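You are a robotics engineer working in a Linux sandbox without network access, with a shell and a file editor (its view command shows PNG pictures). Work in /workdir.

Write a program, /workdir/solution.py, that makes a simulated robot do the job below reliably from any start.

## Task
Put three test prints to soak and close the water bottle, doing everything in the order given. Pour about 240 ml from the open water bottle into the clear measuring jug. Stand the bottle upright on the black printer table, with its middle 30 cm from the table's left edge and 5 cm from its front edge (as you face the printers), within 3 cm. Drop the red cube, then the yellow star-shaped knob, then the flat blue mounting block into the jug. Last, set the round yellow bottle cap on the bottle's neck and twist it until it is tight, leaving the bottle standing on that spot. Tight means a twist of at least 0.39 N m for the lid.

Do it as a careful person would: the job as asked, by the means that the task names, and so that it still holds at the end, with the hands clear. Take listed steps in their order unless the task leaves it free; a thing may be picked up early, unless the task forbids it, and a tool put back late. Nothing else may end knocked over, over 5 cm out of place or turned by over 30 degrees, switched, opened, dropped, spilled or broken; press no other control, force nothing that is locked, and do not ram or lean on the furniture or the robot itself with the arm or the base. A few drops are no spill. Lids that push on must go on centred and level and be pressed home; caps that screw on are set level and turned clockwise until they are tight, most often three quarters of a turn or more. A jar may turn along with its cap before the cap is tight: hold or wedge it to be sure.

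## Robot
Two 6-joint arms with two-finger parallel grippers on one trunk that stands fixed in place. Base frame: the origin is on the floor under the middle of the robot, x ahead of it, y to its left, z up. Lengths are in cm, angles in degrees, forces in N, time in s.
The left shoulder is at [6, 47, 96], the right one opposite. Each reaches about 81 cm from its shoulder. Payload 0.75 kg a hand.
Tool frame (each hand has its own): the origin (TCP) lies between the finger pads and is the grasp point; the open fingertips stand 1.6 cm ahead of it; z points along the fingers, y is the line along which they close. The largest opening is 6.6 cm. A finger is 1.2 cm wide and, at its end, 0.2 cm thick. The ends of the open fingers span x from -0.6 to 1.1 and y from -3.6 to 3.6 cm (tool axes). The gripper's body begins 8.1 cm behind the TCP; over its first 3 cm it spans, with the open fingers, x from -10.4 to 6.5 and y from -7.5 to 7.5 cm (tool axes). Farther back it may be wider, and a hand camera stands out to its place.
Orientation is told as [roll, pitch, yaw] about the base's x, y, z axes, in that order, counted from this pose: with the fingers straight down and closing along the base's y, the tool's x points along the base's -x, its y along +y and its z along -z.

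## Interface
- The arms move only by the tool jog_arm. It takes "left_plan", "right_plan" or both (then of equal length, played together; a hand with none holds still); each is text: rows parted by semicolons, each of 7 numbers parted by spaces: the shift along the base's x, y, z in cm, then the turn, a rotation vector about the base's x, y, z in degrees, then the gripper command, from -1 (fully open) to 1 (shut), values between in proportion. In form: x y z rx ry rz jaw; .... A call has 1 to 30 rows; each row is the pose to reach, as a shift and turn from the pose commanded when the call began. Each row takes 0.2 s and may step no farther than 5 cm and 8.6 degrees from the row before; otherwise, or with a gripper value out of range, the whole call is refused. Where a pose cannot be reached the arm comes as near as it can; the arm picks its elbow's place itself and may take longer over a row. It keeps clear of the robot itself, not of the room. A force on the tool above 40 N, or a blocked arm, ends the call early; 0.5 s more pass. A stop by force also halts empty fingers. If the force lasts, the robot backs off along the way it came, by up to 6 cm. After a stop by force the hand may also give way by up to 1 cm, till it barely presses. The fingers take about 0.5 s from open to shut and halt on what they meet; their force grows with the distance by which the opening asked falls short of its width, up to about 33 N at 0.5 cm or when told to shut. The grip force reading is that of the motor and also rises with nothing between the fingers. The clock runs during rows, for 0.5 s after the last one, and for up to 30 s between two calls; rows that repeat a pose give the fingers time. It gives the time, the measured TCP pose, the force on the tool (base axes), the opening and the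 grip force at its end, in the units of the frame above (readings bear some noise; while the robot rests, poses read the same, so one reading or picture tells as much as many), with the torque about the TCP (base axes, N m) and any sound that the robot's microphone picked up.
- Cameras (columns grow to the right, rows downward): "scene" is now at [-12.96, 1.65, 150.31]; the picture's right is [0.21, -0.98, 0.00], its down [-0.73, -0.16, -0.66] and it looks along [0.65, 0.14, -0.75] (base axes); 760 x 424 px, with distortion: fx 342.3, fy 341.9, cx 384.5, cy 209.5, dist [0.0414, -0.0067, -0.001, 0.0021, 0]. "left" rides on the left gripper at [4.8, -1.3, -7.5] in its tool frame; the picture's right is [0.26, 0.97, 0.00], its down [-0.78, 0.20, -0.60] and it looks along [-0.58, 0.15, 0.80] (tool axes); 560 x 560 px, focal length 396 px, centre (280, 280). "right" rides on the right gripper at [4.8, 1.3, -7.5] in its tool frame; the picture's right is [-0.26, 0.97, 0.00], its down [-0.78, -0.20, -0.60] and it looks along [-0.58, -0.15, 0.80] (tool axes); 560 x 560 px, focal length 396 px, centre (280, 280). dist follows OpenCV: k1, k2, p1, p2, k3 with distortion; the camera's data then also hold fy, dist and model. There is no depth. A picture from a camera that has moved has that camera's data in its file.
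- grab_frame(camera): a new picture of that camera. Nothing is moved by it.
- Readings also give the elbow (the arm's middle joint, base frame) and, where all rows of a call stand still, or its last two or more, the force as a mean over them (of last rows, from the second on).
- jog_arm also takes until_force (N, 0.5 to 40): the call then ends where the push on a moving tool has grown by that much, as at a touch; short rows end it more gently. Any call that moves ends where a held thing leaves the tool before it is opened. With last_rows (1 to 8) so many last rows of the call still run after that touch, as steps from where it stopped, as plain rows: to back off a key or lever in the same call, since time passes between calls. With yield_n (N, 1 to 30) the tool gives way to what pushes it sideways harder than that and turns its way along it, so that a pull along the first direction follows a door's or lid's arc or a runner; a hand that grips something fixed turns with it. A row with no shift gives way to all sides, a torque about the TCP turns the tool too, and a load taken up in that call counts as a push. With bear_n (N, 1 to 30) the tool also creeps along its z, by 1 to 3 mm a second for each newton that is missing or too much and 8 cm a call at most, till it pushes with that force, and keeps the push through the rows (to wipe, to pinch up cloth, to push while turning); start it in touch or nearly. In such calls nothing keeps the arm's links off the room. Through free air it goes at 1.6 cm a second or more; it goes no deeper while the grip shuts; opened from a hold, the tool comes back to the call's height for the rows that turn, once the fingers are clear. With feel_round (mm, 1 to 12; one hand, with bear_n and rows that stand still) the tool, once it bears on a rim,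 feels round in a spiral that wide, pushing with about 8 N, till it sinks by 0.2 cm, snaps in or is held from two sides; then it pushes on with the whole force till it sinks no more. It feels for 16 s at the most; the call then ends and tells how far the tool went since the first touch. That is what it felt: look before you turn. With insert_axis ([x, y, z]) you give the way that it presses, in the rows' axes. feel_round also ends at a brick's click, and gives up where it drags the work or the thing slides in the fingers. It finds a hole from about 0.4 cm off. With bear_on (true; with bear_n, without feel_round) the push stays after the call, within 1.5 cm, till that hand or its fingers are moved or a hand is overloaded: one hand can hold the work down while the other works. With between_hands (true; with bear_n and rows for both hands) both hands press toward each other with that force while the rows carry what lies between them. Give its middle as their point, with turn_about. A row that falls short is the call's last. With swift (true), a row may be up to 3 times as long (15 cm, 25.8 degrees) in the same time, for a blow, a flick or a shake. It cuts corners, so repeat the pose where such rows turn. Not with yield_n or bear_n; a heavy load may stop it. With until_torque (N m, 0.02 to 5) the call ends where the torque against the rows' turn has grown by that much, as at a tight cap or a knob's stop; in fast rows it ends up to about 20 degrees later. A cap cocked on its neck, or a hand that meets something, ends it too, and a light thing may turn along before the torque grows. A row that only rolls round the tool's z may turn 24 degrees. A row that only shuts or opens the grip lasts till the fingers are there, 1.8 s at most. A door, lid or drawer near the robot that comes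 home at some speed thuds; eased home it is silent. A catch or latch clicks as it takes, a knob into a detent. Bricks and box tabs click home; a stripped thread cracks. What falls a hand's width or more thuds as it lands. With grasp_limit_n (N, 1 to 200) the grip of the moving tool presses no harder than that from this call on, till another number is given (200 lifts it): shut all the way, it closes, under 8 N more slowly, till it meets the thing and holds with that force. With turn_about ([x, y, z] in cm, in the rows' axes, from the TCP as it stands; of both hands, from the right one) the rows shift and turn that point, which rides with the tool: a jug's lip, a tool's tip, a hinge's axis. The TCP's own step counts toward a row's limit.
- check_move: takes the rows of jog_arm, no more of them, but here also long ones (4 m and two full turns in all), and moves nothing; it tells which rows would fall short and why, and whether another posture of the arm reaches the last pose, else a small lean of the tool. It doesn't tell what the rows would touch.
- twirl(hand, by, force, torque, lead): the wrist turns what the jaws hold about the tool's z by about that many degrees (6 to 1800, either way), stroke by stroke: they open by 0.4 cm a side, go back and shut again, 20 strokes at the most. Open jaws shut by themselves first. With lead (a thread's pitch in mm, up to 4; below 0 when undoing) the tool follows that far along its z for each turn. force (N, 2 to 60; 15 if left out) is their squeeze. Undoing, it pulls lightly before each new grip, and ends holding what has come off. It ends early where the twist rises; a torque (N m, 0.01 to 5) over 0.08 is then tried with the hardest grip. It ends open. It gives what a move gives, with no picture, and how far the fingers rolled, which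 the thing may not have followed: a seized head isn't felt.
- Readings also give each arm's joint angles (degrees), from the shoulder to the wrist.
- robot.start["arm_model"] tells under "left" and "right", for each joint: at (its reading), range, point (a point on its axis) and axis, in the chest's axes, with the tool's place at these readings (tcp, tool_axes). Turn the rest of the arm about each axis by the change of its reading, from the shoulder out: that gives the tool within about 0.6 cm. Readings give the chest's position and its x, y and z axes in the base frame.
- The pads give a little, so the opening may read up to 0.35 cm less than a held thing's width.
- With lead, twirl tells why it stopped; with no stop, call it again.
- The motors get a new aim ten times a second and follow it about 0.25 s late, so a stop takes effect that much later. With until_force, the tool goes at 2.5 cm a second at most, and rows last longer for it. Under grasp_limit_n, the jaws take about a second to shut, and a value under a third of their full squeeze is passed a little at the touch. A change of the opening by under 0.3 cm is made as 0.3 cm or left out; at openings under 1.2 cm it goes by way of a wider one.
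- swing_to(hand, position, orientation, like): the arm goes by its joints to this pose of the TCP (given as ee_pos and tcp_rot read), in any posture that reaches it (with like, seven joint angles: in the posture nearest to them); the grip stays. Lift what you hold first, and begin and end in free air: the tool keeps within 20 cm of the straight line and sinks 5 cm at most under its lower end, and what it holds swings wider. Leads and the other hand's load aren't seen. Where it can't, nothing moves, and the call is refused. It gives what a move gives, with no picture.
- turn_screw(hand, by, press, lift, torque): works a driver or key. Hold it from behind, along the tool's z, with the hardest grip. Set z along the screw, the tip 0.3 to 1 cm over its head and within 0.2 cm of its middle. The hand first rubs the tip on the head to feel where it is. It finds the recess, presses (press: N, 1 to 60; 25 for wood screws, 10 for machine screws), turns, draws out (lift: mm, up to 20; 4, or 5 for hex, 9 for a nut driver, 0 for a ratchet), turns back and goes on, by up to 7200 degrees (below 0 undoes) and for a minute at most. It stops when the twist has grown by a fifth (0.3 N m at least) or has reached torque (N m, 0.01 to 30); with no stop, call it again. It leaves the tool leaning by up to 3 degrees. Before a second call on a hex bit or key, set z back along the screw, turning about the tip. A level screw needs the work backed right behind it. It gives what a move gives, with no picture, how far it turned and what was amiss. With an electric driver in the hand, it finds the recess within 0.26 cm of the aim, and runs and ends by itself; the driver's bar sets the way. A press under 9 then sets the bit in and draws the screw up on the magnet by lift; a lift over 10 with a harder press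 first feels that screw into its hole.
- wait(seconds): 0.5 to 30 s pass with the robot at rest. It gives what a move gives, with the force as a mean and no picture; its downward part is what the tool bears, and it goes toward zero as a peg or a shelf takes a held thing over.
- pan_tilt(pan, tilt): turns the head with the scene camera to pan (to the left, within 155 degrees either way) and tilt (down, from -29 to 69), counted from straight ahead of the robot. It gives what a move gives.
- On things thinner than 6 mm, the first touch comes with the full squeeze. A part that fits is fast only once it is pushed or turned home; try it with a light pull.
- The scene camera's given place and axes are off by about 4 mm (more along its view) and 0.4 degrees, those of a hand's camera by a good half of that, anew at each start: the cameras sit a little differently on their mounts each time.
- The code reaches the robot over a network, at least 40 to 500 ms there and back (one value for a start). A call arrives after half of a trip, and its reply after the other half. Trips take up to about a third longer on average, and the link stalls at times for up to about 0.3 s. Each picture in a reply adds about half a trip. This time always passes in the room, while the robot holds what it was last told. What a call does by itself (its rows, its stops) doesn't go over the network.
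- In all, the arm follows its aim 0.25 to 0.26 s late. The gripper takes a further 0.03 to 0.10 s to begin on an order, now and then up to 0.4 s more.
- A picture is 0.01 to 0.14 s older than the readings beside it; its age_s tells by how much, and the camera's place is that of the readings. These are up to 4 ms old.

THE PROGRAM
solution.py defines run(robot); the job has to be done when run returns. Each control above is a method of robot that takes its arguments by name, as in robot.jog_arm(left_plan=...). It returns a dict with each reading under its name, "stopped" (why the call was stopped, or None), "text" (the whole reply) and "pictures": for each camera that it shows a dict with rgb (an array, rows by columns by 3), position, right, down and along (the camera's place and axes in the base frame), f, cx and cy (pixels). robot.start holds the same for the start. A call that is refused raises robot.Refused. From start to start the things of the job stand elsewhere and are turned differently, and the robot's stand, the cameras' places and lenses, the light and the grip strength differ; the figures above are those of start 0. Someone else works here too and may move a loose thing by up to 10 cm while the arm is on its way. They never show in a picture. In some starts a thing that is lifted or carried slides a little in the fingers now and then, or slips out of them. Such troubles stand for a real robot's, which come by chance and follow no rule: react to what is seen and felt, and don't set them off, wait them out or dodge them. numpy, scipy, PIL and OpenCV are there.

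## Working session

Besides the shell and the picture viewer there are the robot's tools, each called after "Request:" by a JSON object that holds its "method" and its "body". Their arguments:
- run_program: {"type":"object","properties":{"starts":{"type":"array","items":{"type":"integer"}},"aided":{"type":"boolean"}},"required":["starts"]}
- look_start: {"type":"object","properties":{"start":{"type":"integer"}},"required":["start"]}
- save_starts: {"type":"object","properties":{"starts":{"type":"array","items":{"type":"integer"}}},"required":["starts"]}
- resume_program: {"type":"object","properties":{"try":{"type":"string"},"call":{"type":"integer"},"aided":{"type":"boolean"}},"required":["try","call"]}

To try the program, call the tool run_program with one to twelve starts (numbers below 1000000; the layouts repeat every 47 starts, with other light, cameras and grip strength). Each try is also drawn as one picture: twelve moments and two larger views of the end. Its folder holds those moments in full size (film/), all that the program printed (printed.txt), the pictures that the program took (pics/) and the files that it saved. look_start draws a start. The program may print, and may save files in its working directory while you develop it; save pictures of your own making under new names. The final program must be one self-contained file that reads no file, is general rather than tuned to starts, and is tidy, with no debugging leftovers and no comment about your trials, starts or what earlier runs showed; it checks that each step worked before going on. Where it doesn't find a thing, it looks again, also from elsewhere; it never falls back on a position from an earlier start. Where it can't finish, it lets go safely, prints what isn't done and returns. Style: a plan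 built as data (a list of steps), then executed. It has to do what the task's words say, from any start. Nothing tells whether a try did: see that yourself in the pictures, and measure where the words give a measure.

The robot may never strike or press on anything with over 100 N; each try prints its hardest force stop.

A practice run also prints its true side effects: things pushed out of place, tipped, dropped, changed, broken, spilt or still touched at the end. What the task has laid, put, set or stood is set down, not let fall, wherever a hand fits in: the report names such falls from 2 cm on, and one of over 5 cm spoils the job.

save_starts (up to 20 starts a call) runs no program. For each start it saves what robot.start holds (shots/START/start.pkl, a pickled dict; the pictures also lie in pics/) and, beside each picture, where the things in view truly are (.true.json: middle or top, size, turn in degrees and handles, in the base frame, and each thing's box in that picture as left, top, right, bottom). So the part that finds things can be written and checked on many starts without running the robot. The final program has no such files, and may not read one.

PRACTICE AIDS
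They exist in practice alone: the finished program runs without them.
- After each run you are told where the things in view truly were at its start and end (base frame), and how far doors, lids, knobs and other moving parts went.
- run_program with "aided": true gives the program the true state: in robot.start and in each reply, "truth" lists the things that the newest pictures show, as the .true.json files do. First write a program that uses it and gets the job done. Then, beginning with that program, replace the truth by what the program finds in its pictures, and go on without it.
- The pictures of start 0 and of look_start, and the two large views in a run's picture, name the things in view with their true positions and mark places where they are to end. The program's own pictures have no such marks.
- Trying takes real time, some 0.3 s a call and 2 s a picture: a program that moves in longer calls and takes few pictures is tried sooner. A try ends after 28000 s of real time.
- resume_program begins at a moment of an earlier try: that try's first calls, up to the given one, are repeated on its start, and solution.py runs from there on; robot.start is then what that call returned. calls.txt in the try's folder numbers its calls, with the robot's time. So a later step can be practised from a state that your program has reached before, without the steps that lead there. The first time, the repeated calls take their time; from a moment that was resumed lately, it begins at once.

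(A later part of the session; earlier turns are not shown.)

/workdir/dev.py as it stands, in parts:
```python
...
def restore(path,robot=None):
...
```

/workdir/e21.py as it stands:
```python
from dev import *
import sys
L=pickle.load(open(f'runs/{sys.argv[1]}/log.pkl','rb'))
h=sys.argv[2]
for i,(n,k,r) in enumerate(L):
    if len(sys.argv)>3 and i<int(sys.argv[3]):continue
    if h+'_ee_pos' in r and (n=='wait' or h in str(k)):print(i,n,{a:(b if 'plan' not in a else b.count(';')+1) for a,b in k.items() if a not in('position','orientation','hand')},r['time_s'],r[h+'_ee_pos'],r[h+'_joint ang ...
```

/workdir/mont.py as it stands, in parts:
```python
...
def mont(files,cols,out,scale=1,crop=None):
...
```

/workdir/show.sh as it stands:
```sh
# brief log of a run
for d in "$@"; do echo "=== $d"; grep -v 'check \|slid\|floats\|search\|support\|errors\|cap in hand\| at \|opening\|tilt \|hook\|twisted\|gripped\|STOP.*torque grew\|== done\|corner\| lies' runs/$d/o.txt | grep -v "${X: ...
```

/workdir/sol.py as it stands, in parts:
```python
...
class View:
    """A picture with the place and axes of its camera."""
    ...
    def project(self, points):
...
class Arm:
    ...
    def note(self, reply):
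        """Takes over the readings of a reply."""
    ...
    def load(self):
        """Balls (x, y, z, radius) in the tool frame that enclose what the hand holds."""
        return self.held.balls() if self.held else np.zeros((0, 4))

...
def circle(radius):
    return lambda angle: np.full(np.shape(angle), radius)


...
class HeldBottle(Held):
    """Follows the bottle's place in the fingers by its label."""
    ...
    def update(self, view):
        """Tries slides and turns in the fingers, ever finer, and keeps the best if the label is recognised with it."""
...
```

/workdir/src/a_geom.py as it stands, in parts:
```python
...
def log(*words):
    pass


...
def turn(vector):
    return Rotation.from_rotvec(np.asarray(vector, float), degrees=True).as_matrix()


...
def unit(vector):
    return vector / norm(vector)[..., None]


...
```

View /workdir/runs/042_start108/film.png

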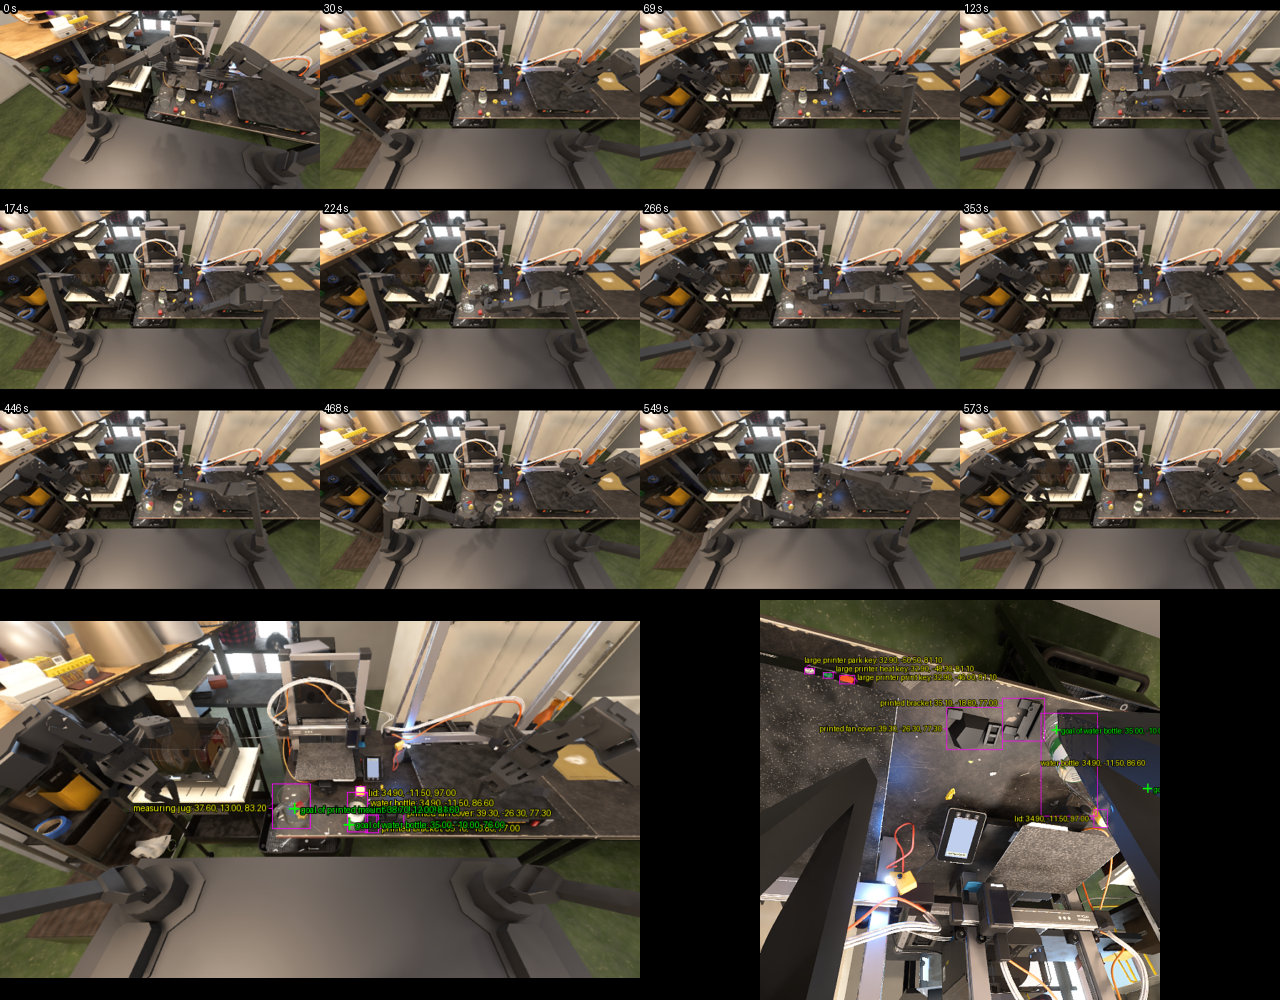

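```bash
cd /workdir; python3 - <<'E'
import json,glob,os
for run in('042_start101',):
    out=[]
    for f in sorted(glob.glob(f'runs/{run}/pics/*.json')):
        j=json.load(open(f));n=os.path.basename(f)[:-5]
        if 'scene' not in n:out.append(n+str([round(x) for x in j['position']]).replace(' ',''))
    print(' '.join(out[18:]))
E
ls runs/042_start108/pics/*.png | tail -16 | xargs -n1 basename | tr '\n' ' '; ls runs/042_start102/pics/*scene.png | xargs -n1 basename | tr '\n' ' '; cat mont.py
```

```text
076_right[23,-13,86] 097_right[42,-24,86] 103_right[44,-29,89] 123_right[41,-30,89] 134_right[26,-12,89] 136_left[29,31,81] 137_right[26,-12,89] 142_right[33,-10,81] 146_right[33,-10,98] 148_left[29,31,81] 149_right[33,-10,98] 152_left[29,31,81] 153_right[32,-6,99] 155_right[33,-9,93] 159_left[29,31,81] 160_right[33,-9,93] 161_left[29,31,81] 164_right[33,-10,94] 165_left[29,31,81] 169_right[33,-10,94] 170_left[29,31,81] 174_right[33,-10,95] 175_left[29,31,81] 178_right[33,-10,95] 179_left[29,31,81] 183_right[34,-10,96] 184_left[29,31,81] 190_right[33,-6,97] 192_left[14,38,119] 193_right[33,-6,97] 195_right[28,-20,98] 205_right[28,-20,98] 215_left[40,33,111] 218_left[36,0,114] 221_left[23,28,117] 224_left[35,35,111] 228_left[41,30,112] 231_left[26,22,111] 234_left[7,0,114] 237_left[12,17,114] 242_right[28,-20,98] 244_left[15,38,118] 245_right[28,-20,98] 247_right[28,-20,98] 258_right[28,-20,98] 268_left[44,30,114] 271_left[39,0,115] 275_left[23,28,114] 278_left[40,35,110] 281_left[41,29,113] 284_left[28,18,115] 287_left[7,3,111] 291_left[11,19,115] 295_right[27,-20,100] 297_left[14,38,118] 298_right[27,-20,100] 300_right[28,-19,100] 304_right[28,-19,86] 315_left[14,38,118] 316_right[14,-38,119] 320_right[33,-1,91] 331_left[14,38,118] 332_right[38,6,106] 337_right[38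,6,104] 343_right[43,-13,92] 354_left[14,38,118] 355_right[30,2,102] 360_right[30,2,101] 366_right[44,-29,89] 376_left[14,38,118] 377_right[35,0,100] 382_right[35,0,99] 386_left[14,38,118] 387_right[14,-38,119] 391_left[20,-7,88] 393_left[20,-7,88] 394_right[13,-38,119] 403_right[42,-31,90] 411_right[42,-31,85] 418_right[33,-23,110] 419_right[33,-23,110] 434_right[40,-16,108] 455_left[14,39,119] 456_right[14,-38,119]
297_scene.png 298_left.png 299_right.png 303_left.png 304_scene.png 305_left.png 306_right.png 316_right.png 322_right.png 329_right.png 330_right.png 346_right.png 364_scene.png 365_scene.png 366_left.png 367_right.png 000_scene.png 005_scene.png 110_scene.png 122_scene.png 126_scene.png 133_scene.png 167_scene.png 184_scene.png 201_scene.png 210_scene.png 225_scene.png 234_scene.png 248_scene.png 257_scene.png 258_scene.png 265_scene.png 321_scene.png 322_scene.png import sys,cv2,numpy as np
def mont(files,cols,out,scale=1,crop=None):
    ims=[]
    for f in files:
        im=cv2.imread(f) if isinstance(f,str) else f
        if crop: im=im[crop[1]:crop[3],crop[0]:crop[2]]
        im=cv2.resize(im,None,fx=scale,fy=scale,interpolation=cv2.INTER_CUBIC if scale>1 else cv2.INTER_AREA)
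        ims.append(im)
    h=max(i.shape[0] for i in ims);w=max(i.shape[1] for i in ims)
    rows=(len(ims)+cols-1)//cols
    M=np.zeros((rows*h,cols*w,3),np.uint8)
    for k,im in enumerate(ims):
        M[k//cols*h:k//cols*h+im.shape[0],k%cols*w:k%cols*w+im.shape[1]]=im
    cv2.imwrite(out,M)
if __name__=='__main__':
    mont(sys.argv[4:],int(sys.argv[1]),sys.argv[3],float(sys.argv[2]))
```

```bash
cd /workdir; cp final.py final_042.py; printf "import sys;sys.path.insert(0,'/workdir')\nfrom dev import full\ndef run(robot):full(robot)\n" > solution.py; python3 mont.py 2 1 m.png runs/042_start108/pics/{297_scene,298_left}.png; ls runs/042_start108/pics/2[789]*.png
```

```text
runs/042_start108/pics/271_right.png
runs/042_start108/pics/273_scene.png
runs/042_start108/pics/277_right.png
runs/042_start108/pics/287_scene.png
runs/042_start108/pics/288_left.png
runs/042_start108/pics/289_right.png
runs/042_start108/pics/294_right.png
runs/042_start108/pics/296_scene.png
runs/042_start108/pics/297_scene.png
runs/042_start108/pics/298_left.png
runs/042_start108/pics/299_right.png
```

Request:
{"method": "run_program", "body": {"starts": [101,102,108], "aided": true}}

```text
start 101: the program ran to its end; ended at 506 s after 288 calls; force stops 0; side effects: none; picture: runs/043_start101/film.png
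truly, at the start (base frame, cm): water bottle middle [40.0, -7.0, 86.6], turned -90.0 degrees; measuring jug middle [37.3, 10.0, 83.2], turned 15.0 degrees; printer table top [40.0, -2.0, 76.0], turned -90.0 degrees; printed cube middle [34.0, -3.1, 77.5], turned 2.0 degrees; printed knob middle [44.0, -16.0, 77.3], turned -90.0 degrees; printed mount middle [44.0, -23.0, 77.0], turned -90.0 degrees; printed bracket middle [35.1, -23.8, 77.0], turned 2.0 degrees; blue mount brass insert middle [44.0, -23.0, 78.3], slid to -0.0 (shut 0.0, open 0.6); lid middle [33.0, -9.0, 76.6], turned -90.0 degrees; printed fan cover middle [39.3, -31.3, 77.3], turned -85.0 degrees; belt tension knob middle [48.7, -4.0, 81.6], turned to 150.0 degrees (shut 0.0, open 180.0); filament scrap middle [47.7, -24.1, 76.2], turned -70.0 degrees; small printer print key middle [57.5, -24.7, 79.6], slid to -0.0 (shut 0.0, open 0.2); data cable middle [51.8, -2.8, 78.5]; small printer heat key middle [57.4, -26.8, 79.6], slid to -0.0 (shut 0.0, open 0.2); small printer park key middle [57.3, -28.9, 79.6], slid to -0.0 (shut 0.0, open 0.2)
truly, at the end (base frame, cm): water bottle middle [34.8, -16.4, 86.6], turned -95.0 degrees; measuring jug middle [37.3, 10.0, 83.2], turned 16.0 degrees; printer table top [40.0, -2.0, 76.0], turned -90.0 degrees; printed cube middle [38.5, 8.9, 80.2], turned 71.0 degrees; printed knob middle [35.9, 12.2, 80.5], turned -121.0 degrees; printed mount middle [33.9, 7.9, 79.4], turned -51.0 degrees; lid middle [34.8, -16.4, 97.0], turned 157.0 degrees; large printer print key middle [32.9, -51.0, 81.1], slid to -0.0 (shut 0.0, open 0.2); large printer heat key middle [32.9, -53.3, 81.1], slid to -0.0 (shut 0.0, open 0.2); large printer park key middle [32.9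, -55.5, 81.1], slid to -0.0 (shut 0.0, open 0.2); printed fan cover middle [39.3, -31.3, 77.3], turned -85.0 degrees; printed bracket middle [35.1, -23.8, 77.0], turned 2.0 degrees
truly, parts that move: blue mount brass insert slides from 0 (shut) to 6 (open) mm: -0 at the start, -0 to -0 on the way, 0 at the end; belt tension knob turns from 0 (shut) to 180 (open) degrees: 150 at the start, 150 to 150 on the way, 150 at the end; small printer print key slides from 0 (shut) to 2 (open) mm: -0 at the start, -0 to -0 on the way, -0 at the end; small printer heat key slides from 0 (shut) to 2 (open) mm: -0 at the start, -0 to -0 on the way, -0 at the end; small printer park key slides from 0 (shut) to 2 (open) mm: -0 at the start, -0 to -0 on the way, -0 at the end; large printer print key slides from 0 (shut) to 2 (open) mm: -0 at the start, -0 to -0 on the way, -0 at the end; near spool dryer lid turns from 0 (shut) to 98 (open) degrees: -0 at the start, -0 to -0 on the way, -0 at the end; camera light button slides from 0 (shut) to 2 (open) mm: -0 at the start, -0 to -0 on the way, -0 at the end

start 102: the program ran to its end; ended at 654 s after 355 calls; force stops 0; side effects: none; picture: runs/043_start102/film.png
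truly, at the start (base frame, cm): water bottle middle [42.7, -2.2, 86.6], turned 126.0 degrees; measuring jug middle [37.5, 13.1, 83.2], turned -138.0 degrees; printer table top [40.0, 3.0, 76.0], turned -90.0 degrees; printed cube middle [33.5, 2.4, 77.5], turned -64.0 degrees; printed knob middle [43.1, -10.4, 77.3], turned -178.0 degrees; printed mount middle [44.0, -16.7, 77.0], turned 99.0 degrees; printed bracket middle [35.1, -18.8, 77.0], turned 2.0 degrees; blue mount brass insert middle [44.0, -16.7, 78.3], slid to -0.0 (shut 0.0, open 0.6); printed fan cover middle [39.3, -26.3, 77.3], turned -85.0 degrees; lid middle [33.0, -4.0, 76.6], turned -90.0 degrees; belt tension knob middle [48.7, 1.0, 81.6], turned to 150.0 degrees (shut 0.0, open 180.0); filament scrap middle [47.7, -19.1, 76.2], turned -70.0 degrees; data cable middle [51.8, 2.2, 78.5]; large printer print key middle [32.9, -46.0, 81.1], slid to -0.0 (shut 0.0, open 0.2); small printer print key middle [57.5, -19.7, 79.6], slid to -0.0 (shut 0.0, open 0.2); small printer heat key middle [57.4, -21.8, 79.6], slid to -0.0 (shut 0.0, open 0.2)
truly, at the end (base frame, cm): water bottle middle [34.9, -10.9, 86.6], turned 124.0 degrees; measuring jug middle [37.5, 13.1, 83.2], turned -138.0 degrees; printer table top [40.0, 3.0, 76.0], turned -90.0 degrees; printed cube middle [41.0, 15.0, 80.3], turned 136.0 degrees; printed knob middle [38.4, 11.4, 80.7], turned 124.0 degrees; printed mount middle [36.5, 14.9, 79.2], turned 73.0 degrees; lid middle [34.9, -11.0, 97.0], turned -179.0 degrees; large printer print key middle [32.9, -46.0, 81.1], slid to -0.0 (shut 0.0, open 0.2); large printer heat key middle [32.9, -48.3, 81.1], slid to -0.0 (shut 0.0, open 0.2); large printer park key middle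 [32.9, -50.5, 81.1], slid to -0.0 (shut 0.0, open 0.2); printed fan cover middle [39.3, -26.3, 77.3], turned -85.0 degrees; printed bracket middle [35.1, -18.8, 77.0], turned 2.0 degrees
truly, parts that move: blue mount brass insert slides from 0 (shut) to 6 (open) mm: -0 at the start, -0 to -0 on the way, 0 at the end; belt tension knob turns from 0 (shut) to 180 (open) degrees: 150 at the start, 150 to 150 on the way, 150 at the end; large printer print key slides from 0 (shut) to 2 (open) mm: -0 at the start, -0 to -0 on the way, -0 at the end; small printer print key slides from 0 (shut) to 2 (open) mm: -0 at the start, -0 to -0 on the way, -0 at the end; small printer heat key slides from 0 (shut) to 2 (open) mm: -0 at the start, -0 to -0 on the way, -0 at the end; small printer park key slides from 0 (shut) to 2 (open) mm: -0 at the start, -0 to -0 on the way, -0 at the end; camera light button slides from 0 (shut) to 2 (open) mm: -0 at the start, -0 to -0 on the way, -0 at the end; small printer bed slides from 0 (shut) to 190 (open) mm: 0 at the start, 0 to 0 on the way, 0 at the end

start 108: the program ran to its end; ended at 569 s after 327 calls; force stops 0; side effects: none; picture: runs/043_start108/film.png
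truly, at the start (base frame, cm): water bottle middle [42.3, 0.2, 86.6], turned 51.0 degrees; measuring jug middle [37.6, 12.9, 83.2], turned 138.0 degrees; printer table top [40.0, 3.0, 76.0], turned -90.0 degrees; printed cube middle [33.9, 2.3, 77.5], turned -173.0 degrees; printed knob middle [45.8, -10.7, 77.3], turned 80.0 degrees; printed mount middle [44.0, -18.0, 77.0], turned -90.0 degrees; printed bracket middle [35.1, -18.8, 77.0], turned 2.0 degrees; lid middle [33.0, -4.0, 76.6], turned -90.0 degrees; blue mount brass insert middle [44.0, -18.0, 78.3], slid to -0.0 (shut 0.0, open 0.6); printed fan cover middle [39.3, -26.3, 77.3], turned -85.0 degrees; data cable middle [51.8, 2.2, 78.5]; filament scrap middle [47.7, -19.1, 76.2], turned -70.0 degrees; filament scrap middle [52.8, -2.0, 76.3], turned -20.0 degrees; small printer print key middle [57.5, -19.7, 79.6], slid to -0.0 (shut 0.0, open 0.2); large printer print key middle [32.9, -46.0, 81.1], slid to -0.0 (shut 0.0, open 0.2)
truly, at the end (base frame, cm): water bottle middle [34.9, -11.7, 86.6], turned 39.0 degrees; measuring jug middle [37.6, 12.9, 83.2], turned 138.0 degrees; printer table top [40.0, 3.0, 76.0], turned -90.0 degrees; printed knob middle [38.1, 14.7, 80.7], turned 74.0 degrees; lid middle [34.9, -11.7, 97.0], turned 142.0 degrees; large printer print key middle [32.9, -46.0, 81.1], slid to -0.0 (shut 0.0, open 0.2); large printer heat key middle [32.9, -48.3, 81.1], slid to -0.0 (shut 0.0, open 0.2); large printer park key middle [32.9, -50.5, 81.1], slid to -0.0 (shut 0.0, open 0.2); printed fan cover middle [39.3, -26.3, 77.3], turned -85.0 degrees; printed bracket middle [35.1, -18.8, 77.0], turned 2.0 degrees
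truly, parts that move: blue mount brass insert slides from 0 (shut) to 6 (open) mm: -0 at the start, -0 to -0 on the way, 0 at the end; small printer print key slides from 0 (shut) to 2 (open) mm: -0 at the start, -0 to -0 on the way, -0 at the end; large printer print key slides from 0 (shut) to 2 (open) mm: -0 at the start, -0 to -0 on the way, -0 at the end; belt tension knob turns from 0 (shut) to 180 (open) degrees: 150 at the start, 150 to 150 on the way, 150 at the end; camera light button slides from 0 (shut) to 2 (open) mm: -0 at the start, -0 to -0 on the way, -0 at the end; small printer park key slides from 0 (shut) to 2 (open) mm: -0 at the start, -0 to -0 on the way, -0 at the end; small printer heat key slides from 0 (shut) to 2 (open) mm: -0 at the start, -0 to -0 on the way, -0 at the end; small printer bed slides from 0 (shut) to 190 (open) mm: 0 at the start, 0 to 0 on the way, 0 at the end
```

```bash
cd /workdir; cp final_042.py solution.py; sh show.sh 043_start101 043_start102 043_start108 | cut -c1-120; grep -B3 "trouble" runs/043_start108/o.txt | cut -c1-150; n=$(grep " poured" runs/043_start101/o.txt | cut -d' ' -f1); python3 e21.py 043_start101 right $n 2>/dev/null | head -14 | cut -c1-170
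```

```text
=== 043_start101
60 pick cap right [2.35 24.56 57.65 0. 1.8 0. 0. ] [-0.08 0.07 0. ] 0 0.92
73 down 20.50 45 [0.26 0.12 0. ] [-12.3 -7.7 8.8]
85 bottle 20 8 2.59 [-0.39 -0.08 0. ] 0.34
99 pour 10 20.10 1.60
134 poured 237.11 239.07
148 stood 15 1.50 [0.21 -1.53 -0.04] 0.85 [-2.2 -7.9 11.6]
161 pick cube right [2.48 2.03 57.68 0. 1.8 0. 0. ] [0.09 0.08 0. ] 0 0.98
168 drop 30 60 13.00 0.00 1.42
183 pick knob right [7.48 -44.68 99.25 0. 1.8 0. 0. ] [0. 0. 0.] -1 0.93
190 drop 270 120 11.50 0.00 1.12
205 pick mount right [11.42 -81.16 97.68 0. 1.68 -0.75 0. ] [0. 0. 0.] 0 1.00
213 drop 270 120 13.00 0.00 1.36
231 bottle -45 8 2.29 [-0.23 0.08 0. ] 0.46
243 pick cap right [7.14 0. 90. 0. 1.8 0. 0. ] [-0.08 0. 0. ] 0 0.95
256 top [0. -0.08 0. ] 0.62
269 top [-0.14 0.34 0. ] 0.78
285 top [0.08 0.02 0. ] 0.51
285 off spot [0.07 -1.32 0. ]
all steps are done
=== 043_start102
61 pick cap right [1.19 62.12 80.7 0. 1.8 0. 0. ] [0. 0. 0.] 0 0.95
73 down 19.00 45 [0.02 0.08 0.02] [-11.8 -6.3 9.6]
85 bottle 20 8 3.26 [-0.39 -0.08 0. ] 0.38
99 pour 10 20.10 1.60
134 poured 244.93 241.02
148 stood 20 1.26 [0.32 -1.39 -0.01] 0.68 [-3.4 -7. 12. ]
MOVED 159 jog_arm printed cube (33.50 2.40 77.50) (35.80 -3.20 77.50) 0
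161 pick cube left [1.75 -153.02 107.87 0. 1.8 0. 0. ] [-0.01 0.01 0. ] -34 0.00
trouble: the cube is not where it was
225 pick cube left [6.69 -54.64 70.34 -6. 1.8 0. -0.01] [0. -0.02 0. ] 0 0.99
234 drop 345 90 10.00 0.00 1.21
249 pick knob right [9.47 -76.73 134.45 4.35 1.8 0. 0. ] [0. 0. 0.] -1 0.88
256 drop 255 130 13.00 0.00 1.71
271 pick mount right [1.79 99.36 76.75 0.85 1.8 0. 0. ] [-0.05 0.04 0. ] -1 0.96
278 drop 60 50 14.50 0.00 1.37
296 bottle -45 8 2.32 [-0.27 0.19 0. ] 0.59
306 pick cap right [0.75 10. 90. 0. 1.8 0. 0. ] [0. -0.07 0. ] 0 0.90
320 top [0.07 0.07 0. ] 0.62
334 top [-0.11 0.3 0. ] 0.91
352 top [-0.31 0.09 0. ] 0.47
352 off spot [-0.22 -0.91 0. ]
all steps are done
=== 043_start108
61 pick cap right [1.15 73.56 81.52 0. 1.8 0. 0. ] [-0.08 -0.07 0. ] 0 0.94
73 down 17.50 45 [0.02 0.03 -0.05] [-11.7 -6.1 8.2]
85 bottle 35 8 2.11 [-0.4 -0.2 0. ] 0.38
99 pour 10 19.30 0.84
130 poured 242.97 239.07
trouble: the jug is not seen where it was
182 stood 20 1.50 [0.23 -1.48 0.02] 0.67 [-4.8 -8.8 11.7]
195 pick cube right [2.5 5.84 57.58 0.01 1.8 0.01 0. ] [-0.2 0.08 0. ] 2 0.97
202 drop 30 40 14.50 0.00 1.31
217 pick knob right [4.57 3.79 93.52 0. 1.8 0. 0. ] [0. 0. 0.] 2 0.96
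224 drop 60 60 13.00 0.00 1.68
239 pick mount right [12.49 93.09 83.19 3.17 1.8 1.3 -0. ] [-0.14 0.07 0. ] 2 0.97
246 drop 45 50 13.00 0.00 1.20
264 bottle -45 8 2.59 [-0.33 -0.03 0. ] 0.49
275 pick cap right [0.73 20. 90. 0. 1.8 0. 0. ] [0.03 -0.07 0. ] 0 0.89
288 top [0.15 -0.01 0. ] 0.63
303 top [-0.32 0. 0. ] 0.95
324 top [-0.3 -0.21 0. ] 0.38
324 off spot [-0.42 -1.87 0. ]
all steps are done
134 slid [0.01 -0.01 -0.04 0.1 -1.45 0.49] 0.52
137 check jug ([0.12 0.19])
137 search jug [-0.07 -0.04 0. ] 0.36
trouble: the jug is not seen where it was
136 jog_arm {'right_plan': 2} 250.9 [41.14, -5.94, 102.42] [67.9, 20.8, 0.0, 101.5, 82.4, -59.9, -59.7] 5.17 [0.4, 3.0, 4.9] 
137 jog_arm {'right_plan': 2} 251.9 [40.94, -5.75, 101.45] [67.9, 20.8, 0.0, 101.1, 86.1, -57.9, -63.1] 5.17 [-1.6, -1.0, -8.3] 
142 jog_arm {'right_plan': 11} 255.8 [36.5, -17.39, 102.87] [65.9, -2.0, 0.0, 131.9, 74.7, -54.9, -50.8] 5.17 [4.0, 13.7, -6.5] 
144 jog_arm {'right_plan': 13} 259.4 [36.42, -18.03, 88.29] [65.8, 25.5, 0.0, 137.0, 57.9, -69.7, -17.4] 5.17 [-1.9, -7.5, 6.7] 
145 wait {'seconds': 0.5} 260.4 [36.42, -18.01, 88.28] [65.8, 25.6, 0.0, 137.0, 57.9, -69.8, -17.4] 5.17 [-1.7, -6.6, 6.9] 
147 jog_arm {'right_plan': 10} 263.4 [36.51, -17.94, 86.49] [65.9, 30.3, 0.0, 135.7, 57.1, -72.6, -14.8] 5.18 [-2.7, -9.0, 12.8] 
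148 wait {'seconds': 0.5} 264.5 [36.52, -17.92, 86.48] [65.9, 30.3, 0.0, 135.7, 57.1, -72.6, -14.7] 5.18 [-2.2, -7.9, 11.6] 
149 jog_arm {'right_plan': 4} 266.1 [36.48, -17.85, 86.12] [66.1, 31.2, 0.0, 135.4, 57.3, -72.9, -14.4] 6.59 [-2.1, -5.8, 9.0] 
150 jog_arm {'right_plan': 11} 268.9 [36.3, -17.98, 93.65] [66.2, 14.1, 0.0, 137.3, 62.8, -64.3, -28.2] 6.59 [3.3, 8.5, -11.2] 
151 jog_arm {'right_plan': 11} 271.7 [36.17, -17.84, 100.54] [66.3, 1.1, 0.0, 135.0, 70.4, -57.7, -44.3] 6.59 [-0.1, 1.2, -10.8] 
152 jog_arm {'right_plan': 7} 273.7 [33.06, -10.24, 105.65] [59.0, -9.7, 0.0, 128.9, 51.0, -16.0, -29.7] 6.59 [-3.5, 4.1, -7.8] 
153 swing_to {'like': [53.35884800560241, -19.765929979308666, 0.0, 123.27003885311993, 37.980671672653386, 15.569873585488933, -20.629733244558995]} 275.1 [28.64, -10.88
154 jog_arm {'right_plan': 12} 278.1 [19.49, -35.48, 112.29] [38.7, -39.9, 0.0, 112.3, 1.6, 96.6, 6.6] 6.59 [1.4, 4.4, -6.0] 
158 jog_arm {'right_plan': 4} 281.0 [19.47, -35.63, 112.44] [38.7, -40.1, 0.0, 112.1, 1.3, 96.9, 7.0] 4.77 [4.2, 0.7, 0.3] 
```

```bash
cd /workdir; sed -n 128,152p runs/042_start101/calls.txt | tr '\n' ';'; echo; sed -n 170,190p runs/042_start101/calls.txt | tr '\n' ';'; echo; for n in 190 193 195 205 242 247 258 295 300 304; do python3 -c "
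import json;j=json.load(open('runs/042_start101/pics/${n}_right.json'));print($n,j['position'],j['along'])"; done; python3 mont.py 4 0.55 m.png runs/042_start101/pics/{195,205,247,300}_right.png
```

```text
128 221.7 s grab_frame;129 223.8 s jog_arm;130 224.9 s wait;131 225.0 s grab_frame;132 225.1 s grab_frame;133 225.2 s grab_frame;134 225.4 s grab_frame;135 230.0 s jog_arm;136 235.6 s wait;137 235.6 s grab_frame;138 236.0 s grab_frame;139 238.1 s jog_arm;140 243.6 s wait;141 243.7 s grab_frame;142 244.1 s grab_frame;143 247.7 s jog_arm;144 253.3 s wait;145 253.4 s grab_frame;146 253.8 s grab_frame;147 257.3 s jog_arm;148 262.9 s wait;149 263.0 s grab_frame;150 263.4 s grab_frame;151 265.0 s jog_arm;152 270.6 s wait;
170 296.6 s jog_arm;171 297.6 s wait;172 300.6 s jog_arm;173 301.4 s jog_arm;174 301.5 s grab_frame;175 302.6 s swing_to;176 303.6 s wait;177 305.0 s jog_arm;178 307.8 s jog_arm;179 309.4 s jog_arm;180 310.8 s jog_arm;181 316.2 s jog_arm;182 317.3 s wait;183 317.3 s grab_frame;184 320.2 s jog_arm;185 321.2 s wait;186 321.3 s grab_frame;187 324.6 s jog_arm;188 325.6 s wait;189 325.7 s grab_frame;190 330.9 s jog_arm;
190 [32.66, -5.64, 97.48] [0.8933, -0.0212, 0.449]
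193 [32.66, -5.64, 97.45] [0.8929, -0.0202, 0.4498]
195 [27.66, -19.83, 98.01] [0.8653, 0.2034, 0.4583]
205 [28.04, -19.64, 97.89] [0.8664, 0.2012, 0.4569]
242 [28.03, -19.67, 97.53] [0.8655, 0.2111, 0.4542]
247 [27.73, -19.87, 97.56] [0.8648, 0.2041, 0.4588]
258 [27.64, -19.56, 97.94] [0.8665, 0.2054, 0.4548]
295 [27.47, -19.52, 99.87] [0.8847, 0.2072, 0.4176]
300 [27.81, -18.68, 100.5] [0.9188, 0.0648, 0.3894]
304 [28.04, -18.69, 85.64] [0.91, 0.0524, 0.4114]
```

View /workdir/m.png

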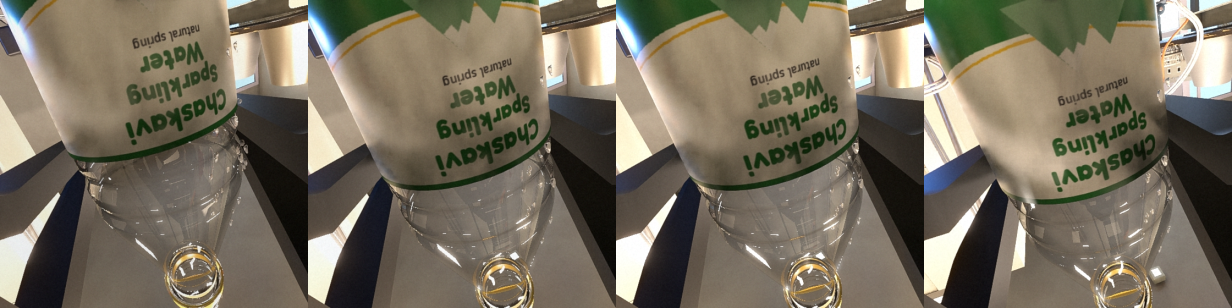

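```bash
cd /workdir; sed -n 153,176p runs/042_start101/calls.txt | tr '\n' ';'; python3 - <<'E'
import pickle
L=pickle.load(open('/workdir/runs/043_start101/log.pkl','rb'))
for i in(142,144):print(L[i][1]['right_plan'].replace(';','\n'));print(L[i][2]['right_elbow'])
E
```

```text
153 270.6 s grab_frame;154 271.0 s grab_frame;155 273.1 s jog_arm;156 277.5 s jog_arm;157 282.7 s jog_arm;158 283.5 s jog_arm;159 284.4 s jog_arm;160 284.5 s grab_frame;161 284.9 s grab_frame;162 285.0 s grab_frame;163 285.1 s grab_frame;164 288.2 s jog_arm;165 288.3 s grab_frame;166 291.7 s jog_arm;167 292.8 s wait;168 294.0 s jog_arm;169 295.2 s jog_arm;170 296.6 s jog_arm;171 297.6 s wait;172 300.6 s jog_arm;173 301.4 s jog_arm;174 301.5 s grab_frame;175 302.6 s swing_to;176 303.6 s wait;-0.236 -0.566 -0.256 -0.354 -0.166 0.323 1.000
-0.585 -1.447 -0.209 -0.305 -0.288 0.651 1.000
-1.108 -2.768 -0.138 -0.230 -0.471 1.146 1.000
-1.631 -4.088 -0.068 -0.155 -0.652 1.645 1.000
-2.155 -5.406 0.002 -0.079 -0.832 2.148 1.000
-2.679 -6.723 0.071 -0.003 -1.009 2.654 1.000
-3.204 -8.040 0.140 0.073 -1.184 3.164 1.000
-3.729 -9.355 0.208 0.150 -1.358 3.678 1.000
-4.255 -10.669 0.276 0.228 -1.529 4.195 1.000
-4.606 -11.544 0.322 0.281 -1.642 4.542 1.000
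-4.782 -11.982 0.342 0.307 -1.698 4.716 1.000
[8.02, -42.49, 126.2]
0.158 0.063 -1.542 -1.652 0.289 -0.458 1.000
0.154 0.040 -2.436 -1.670 0.199 -0.464 1.000
0.149 0.007 -3.777 -1.703 0.062 -0.475 1.000
0.144 -0.024 -5.118 -1.738 -0.075 -0.480 1.000
0.138 -0.052 -6.459 -1.775 -0.211 -0.480 1.000
0.133 -0.078 -7.800 -1.815 -0.346 -0.474 1.000
0.127 -0.102 -9.141 -1.857 -0.479 -0.464 1.000
0.121 -0.124 -10.483 -1.900 -0.610 -0.449 1.000
0.114 -0.143 -11.825 -1.945 -0.739 -0.429 1.000
0.108 -0.160 -13.169 -1.990 -0.864 -0.405 1.000
0.246 0.151 -14.265 -1.442 -1.248 -0.387 1.000
0.244 0.146 -15.172 -1.474 -1.327 -0.369 1.000
0.241 0.142 -15.627 -1.489 -1.366 -0.356 1.000
[13.49, -30.29, 120.48]
```

```bash
cd /workdir; cat > solution.py <<'E'
def run(robot):
    s=robot.start
    print({k:v for k,v in s.items() if k.startswith('right')})
    r=robot.grab_frame(camera='scene')
    print([(t['name'],t.get('centre'),t.get('tilt'),t.get('foot_top_z')) for t in r['truth'] if t['name'].startswith(('water','printed','lid'))])
    robot.grab_frame(camera='right')
E
```

```text
(no output)
```

Request:
{"method": "resume_program", "body": {"try": "042_start101", "call": 168, "aided": true}}

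```text
start 101: the program ran to its end; ended at 294 s after 2 calls; force stops 0; side effects: water bottle is still touched; picture: runs/044_start101/film.png
truly, at the start (base frame, cm): water bottle middle [40.0, -7.0, 86.6], turned -90.0 degrees; measuring jug middle [37.3, 10.0, 83.2], turned 15.0 degrees; printer table top [40.0, -2.0, 76.0], turned -90.0 degrees; printed cube middle [34.0, -3.1, 77.5], turned 2.0 degrees; printed knob middle [44.0, -16.0, 77.3], turned -90.0 degrees; printed mount middle [44.0, -23.0, 77.0], turned -90.0 degrees; printed bracket middle [35.1, -23.8, 77.0], turned 2.0 degrees; blue mount brass insert middle [44.0, -23.0, 78.3], slid to -0.0 (shut 0.0, open 0.6); lid middle [33.0, -9.0, 76.6], turned -90.0 degrees; printed fan cover middle [39.3, -31.3, 77.3], turned -85.0 degrees; belt tension knob middle [48.7, -4.0, 81.6], turned to 150.0 degrees (shut 0.0, open 180.0); filament scrap middle [47.7, -24.1, 76.2], turned -70.0 degrees; small printer print key middle [57.5, -24.7, 79.6], slid to -0.0 (shut 0.0, open 0.2); data cable middle [51.8, -2.8, 78.5]; small printer heat key middle [57.4, -26.8, 79.6], slid to -0.0 (shut 0.0, open 0.2); small printer park key middle [57.3, -28.9, 79.6], slid to -0.0 (shut 0.0, open 0.2)
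truly, at the end (base frame, cm): water bottle middle [35.2, -16.4, 86.7], turned -89.0 degrees; measuring jug middle [37.3, 10.0, 83.2], turned 15.0 degrees; printer table top [40.0, -2.0, 76.0], turned -90.0 degrees; printed cube middle [34.0, -3.1, 77.5], turned 2.0 degrees; printed knob middle [44.0, -16.0, 77.3], turned -90.0 degrees; printed bracket middle [35.1, -23.8, 77.0], turned 2.0 degrees; belt tension knob middle [48.7, -4.0, 81.6], turned to 150.0 degrees (shut 0.0, open 180.0); printed fan cover middle [39.3, -31.3, 77.3], turned -85.0 degrees; lid middle [47.5, -30.1, 76.6], turned -151.0 degrees; data cable middle [51.8, -2.8, 78.5]; filament scrap middle [55.2, -31.1, 76.5], turned -10.0 degrees; small build plate middle [63.9, -4.8, 85.4], turned -90.0 degrees; small printer bed middle [64.7, -4.8, 84.8], slid to 0.0 (shut 0.0, open 19.0); large printer print key middle [32.9, -51.0, 81.1], slid to -0.0 (shut 0.0, open 0.2); small printer head middle [72.9, -17.1, 93.9], slid to -0.0 (shut -22.0, open 0.0); motor cable middle [62.9, 10.1, 82.9]
truly, parts that move: blue mount brass insert slides from 0 (shut) to 6 (open) mm: -0 at the start, -0 to -0 on the way, -0 at the end; belt tension knob turns from 0 (shut) to 180 (open) degrees: 150 at the start, 150 to 150 on the way, 150 at the end; small printer print key slides from 0 (shut) to 2 (open) mm: -0 at the start, -0 to -0 on the way, -0 at the end; small printer heat key slides from 0 (shut) to 2 (open) mm: -0 at the start, -0 to -0 on the way, -0 at the end; small printer park key slides from 0 (shut) to 2 (open) mm: -0 at the start, -0 to -0 on the way, -0 at the end; large printer print key slides from 0 (shut) to 2 (open) mm: -0 at the start, -0 to -0 on the way, -0 at the end; near spool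 dryer lid turns from 0 (shut) to 98 (open) degrees: -0 at the start, -0 to -0 on the way, -0 at the end; camera light button slides from 0 (shut) to 2 (open) mm: -0 at the start, -0 to -0 on the way, -0 at the end
{'right_ee_pos': [36.43, -17.72, 88.47], 'right_tcp_rot': [-13.8, -85.1, 35.2], 'right_contact_force': [7.0, 0.9, 31.3], 'right_mean force': [6.18, 0.36, 30.14], 'right_wrist_torque': [-0.22, -0.51, 0.0], 'right_width': 5.35, 'right_finger_force': 21.0, 'right_joint angles': [61.7, 28.2, 0.0, 141.0, 41.4, -77.1, -8.3], 'right_elbow': [15.21, -29.91, 119.6], "right joints allow a turn about the tool's z of": [180.0, -160.0]}
[('water bottle', [35.2, -16.4, 86.7], 1, [76.0, 97.4]), ('printed cube', [34.0, -3.1, 77.5], 0, [76.0, 79.0]), ('printed knob', [44.0, -16.0, 77.3], 0, [76.0, 78.6]), ('printed mount', [44.0, -23.0, 77.0], 0, [76.0, 78.0]), ('printed bracket', [35.1, -23.8, 77.0], 0, [76.0, 78.0]), ('printed fan cover', [39.3, -31.3, 77.3], 0, [76.0, 78.7]), ('lid', [47.5, -30.1, 76.6], 0, [76.0, 77.3])]
```

```bash
cd /workdir; cp final_042.py solution.py; python3 mont.py 6 0.38 m.png runs/042_start101/pics/{142,146,149,153,155,164,169,174,178,183,190,195}_right.png; python3 - <<'E'
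from dev import *
import json
from PIL import Image
d='runs/042_start101/pics/'
J=restore('043_start101/state57.pkl') if os.path.exists('runs/043_start101/state57.pkl') else None
import glob
if J is None:J=restore(sorted(glob.glob('runs/043_start101/state*.pkl'),key=lambda f:int(f.split('state')[-1][:-4]))[0][5:])
arm=J.right
L=pickle.load(open('runs/043_start101/log.pkl','rb'))
i=next(i for i,(n,k,r) in enumerate(L) if k.get('grasp_limit_n')==25);arm.note(L[i][2])
def view(n):
    j=json.load(open(d+f'{n}_right.json'));j['rgb']=np.array(Image.open(d+f'{n}_right.png').convert('RGB'))
    v=View('right',j);v.place,v.axes=arm.mount[0]+arm.errors[6:9],turn(arm.errors[9:12])@arm.mount[1];return v
arm.look_at_fingers=lambda:view(142)
B=HeldBottle(arm,J.room.things['bottle'][0]);print(B.foot,B.upward)
sol.log=lambda *a:print('  ',*a)
for n in(146,155,164,169,174,178,183,195,205,247,258,300,304):print(n,end='');B.update(view(n))
E
```

```text
[ 9.46 -0.    0.54] [-0.99  0.01 -0.13]
146   slid [ 0.14  0.01  0.17 -0.04  1.73 -0.06] 0.18821529
155   slid [-0.01 -0.    0.05  0.18 -0.52 -0.07] 0.21758568
164   slid [-0.15  0.01 -0.06 -2.06  0.83 -0.21] 0.1819261
169   slid [ 0.    0.    0.03 -0.07 -0.36 -0.24] 0.22610393
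174   slid [-0.   -0.    0.03  0.09 -0.44 -0.12] 0.29551917
178   slid [ 0.02  0.    0.   -0.2  -0.35  0.18] 0.2537154
183   slid [ 0.01  0.   -0.02  0.23 -2.62 -0.77] 0.21807429
195   slid [0.19 0.   0.17 0.31 2.32 0.23] 0.20478627
205   slid [ 2.41  0.02 -0.01  1.1  -3.36  1.63] 0.34745157
247   slid [ 2.4   0.   -0.01  1.45 -3.42  1.25] 0.3421941
258   slid [ 1.72  0.04 -0.04  0.44 -2.52 -0.68] 0.3678416
300   slid [ 2.05  0.04 -0.13 -0.47 -4.05  1.22] 0.2832886
304   slid [ 2.23  0.07 -0.17 -0.94 -1.58  1.8 ] 0.31873965
```

View /workdir/m.png

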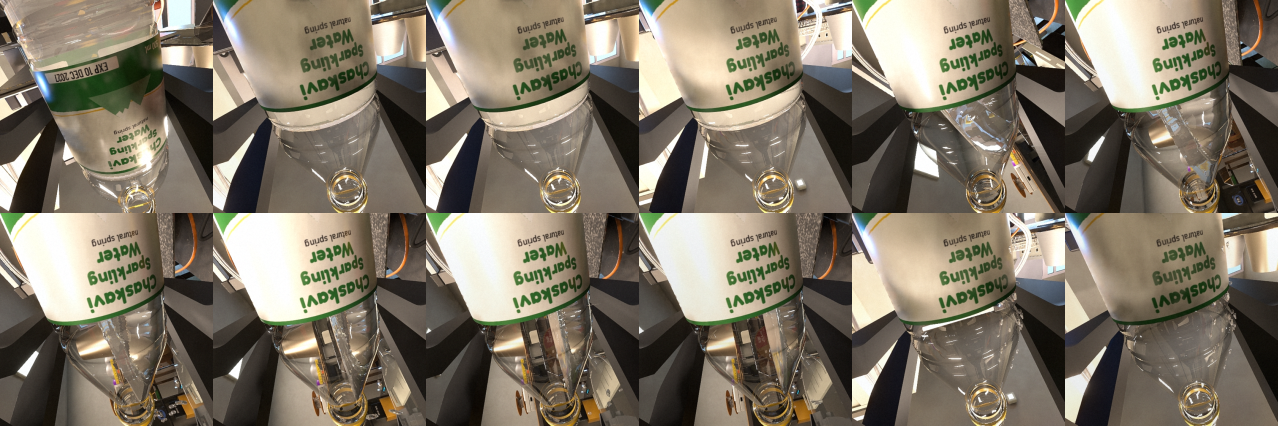

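```bash
cd /workdir; cat > e44.py <<'E'
from dev import *
import json,glob
from PIL import Image
def load(run,n,arm):
    d=f'runs/{run}/pics/'
    j=json.load(open(d+f'{n:03d}_right.json'));j['rgb']=np.array(Image.open(d+f'{n:03d}_right.png').convert('RGB'))
    v=View('right',j);v.place,v.axes=arm.mount[0]+arm.errors[6:9],turn(arm.errors[9:12])@arm.mount[1];return v
def first_state(run):return restore(sorted(glob.glob(f'runs/{run}/state*.pkl'),key=lambda f:int(f.split('state')[-1][:-4]))[0][5:])
def case101():
    J=first_state('043_start101');arm=J.right
    L=pickle.load(open('runs/043_start101/log.pkl','rb'))
    i=next(i for i,(n,k,r) in enumerate(L) if k.get('grasp_limit_n')==25);arm.note(L[i][2])
    arm.look_at_fingers=lambda:load('042_start101',142,arm)
    return arm,HeldBottle(arm,J.room.things['bottle'][0])
def draw(B,v):
    im=v.rgb[...,::-1].copy()
    a=unit(np.cross(B.upward,[0,1,0]));b=np.cross(B.upward,a);t=np.radians(np.arange(0,360,6))[:,None]
    for h,r in((19.75,1.6),(21.3,1.3),(11.05,3.2),(5.5,3.2)):
        for p in v.project(B.foot+h*B.upward+r*(np.cos(t)*a+np.sin(t)*b)):cv2.circle(im,np.clip(p,-999,999).astype(int).tolist(),2,(0,0,255),-1)
    return im
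if __name__=='__main__':
    from mont import mont
    arm,B=case101()
    sol.log=lambda *a:print('  ',*a)
    ims=[draw(B,B.picture)]
    HeldBottle.SLIDE=np.array([2,0.02,0.5,2.5,6,1.5])
    for n in(146,164,195,205,304):
        v=load('042_start101',n,arm);print(n,end='');B.slide=np.array([3,0,0,0,0,0.]);B.update(v);ims.append(draw(B,v))
    mont(ims,3,'m.png',.7)
E
python3 e44.py; cat e39.py
```

```text
146   slid [ 2.62 -0.    0.42  2.81 -7.22  0.  ] 0.27749997
164   slid [ 2.57  0.    0.38  2.5  -8.32  1.7 ] 0.3181713
195   slid [ 3.11 -0.01  0.35  2.79 -0.4   0.1 ] 0.25798768
205   slid [ 2.55  0.05 -0.06  0.52 -1.58  1.93] 0.28793824
304   slid [ 2.12  0.01 -0.08 -0.02 -1.53  1.53] 0.2641477
from dev import *
import sys,glob
# true place of held things in the tool frame
for run in sys.argv[1:]:
    L=pickle.load(open(f'runs/{run}/log.pkl','rb'))
    sts=sorted(glob.glob(f'runs/{run}/state*.pkl'),key=lambda f:int(f.split('state')[1][:-4]))
    J=restore(sts[0][5:]);print(run);last={}
    for i,(n,k,r) in enumerate(L):
        if 'right_ee_pos' not in r or not r.get('truth'):continue
        for arm in J.arms.values():
            if r[arm.name+'_finger_force']<8 or r[arm.name+'_width']<.8:continue
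            arm.note(r);tcp,ax=arm.pose
            for t in r['truth']:
                if t['name'] in NAMES.values() and t['name']!='measuring jug':
                    p=(np.array(t['centre'])-tcp)@ax
                    if norm(p)<3.5:
                        key=t['name'],arm.name
                        if key not in last or norm(last[key]-p)>.35:
                            print('  ',i,n,*key,p,'w',r[arm.name+'_width'],'z',t['centre'][2],'' if key in last else 'first');last[key]=p
```

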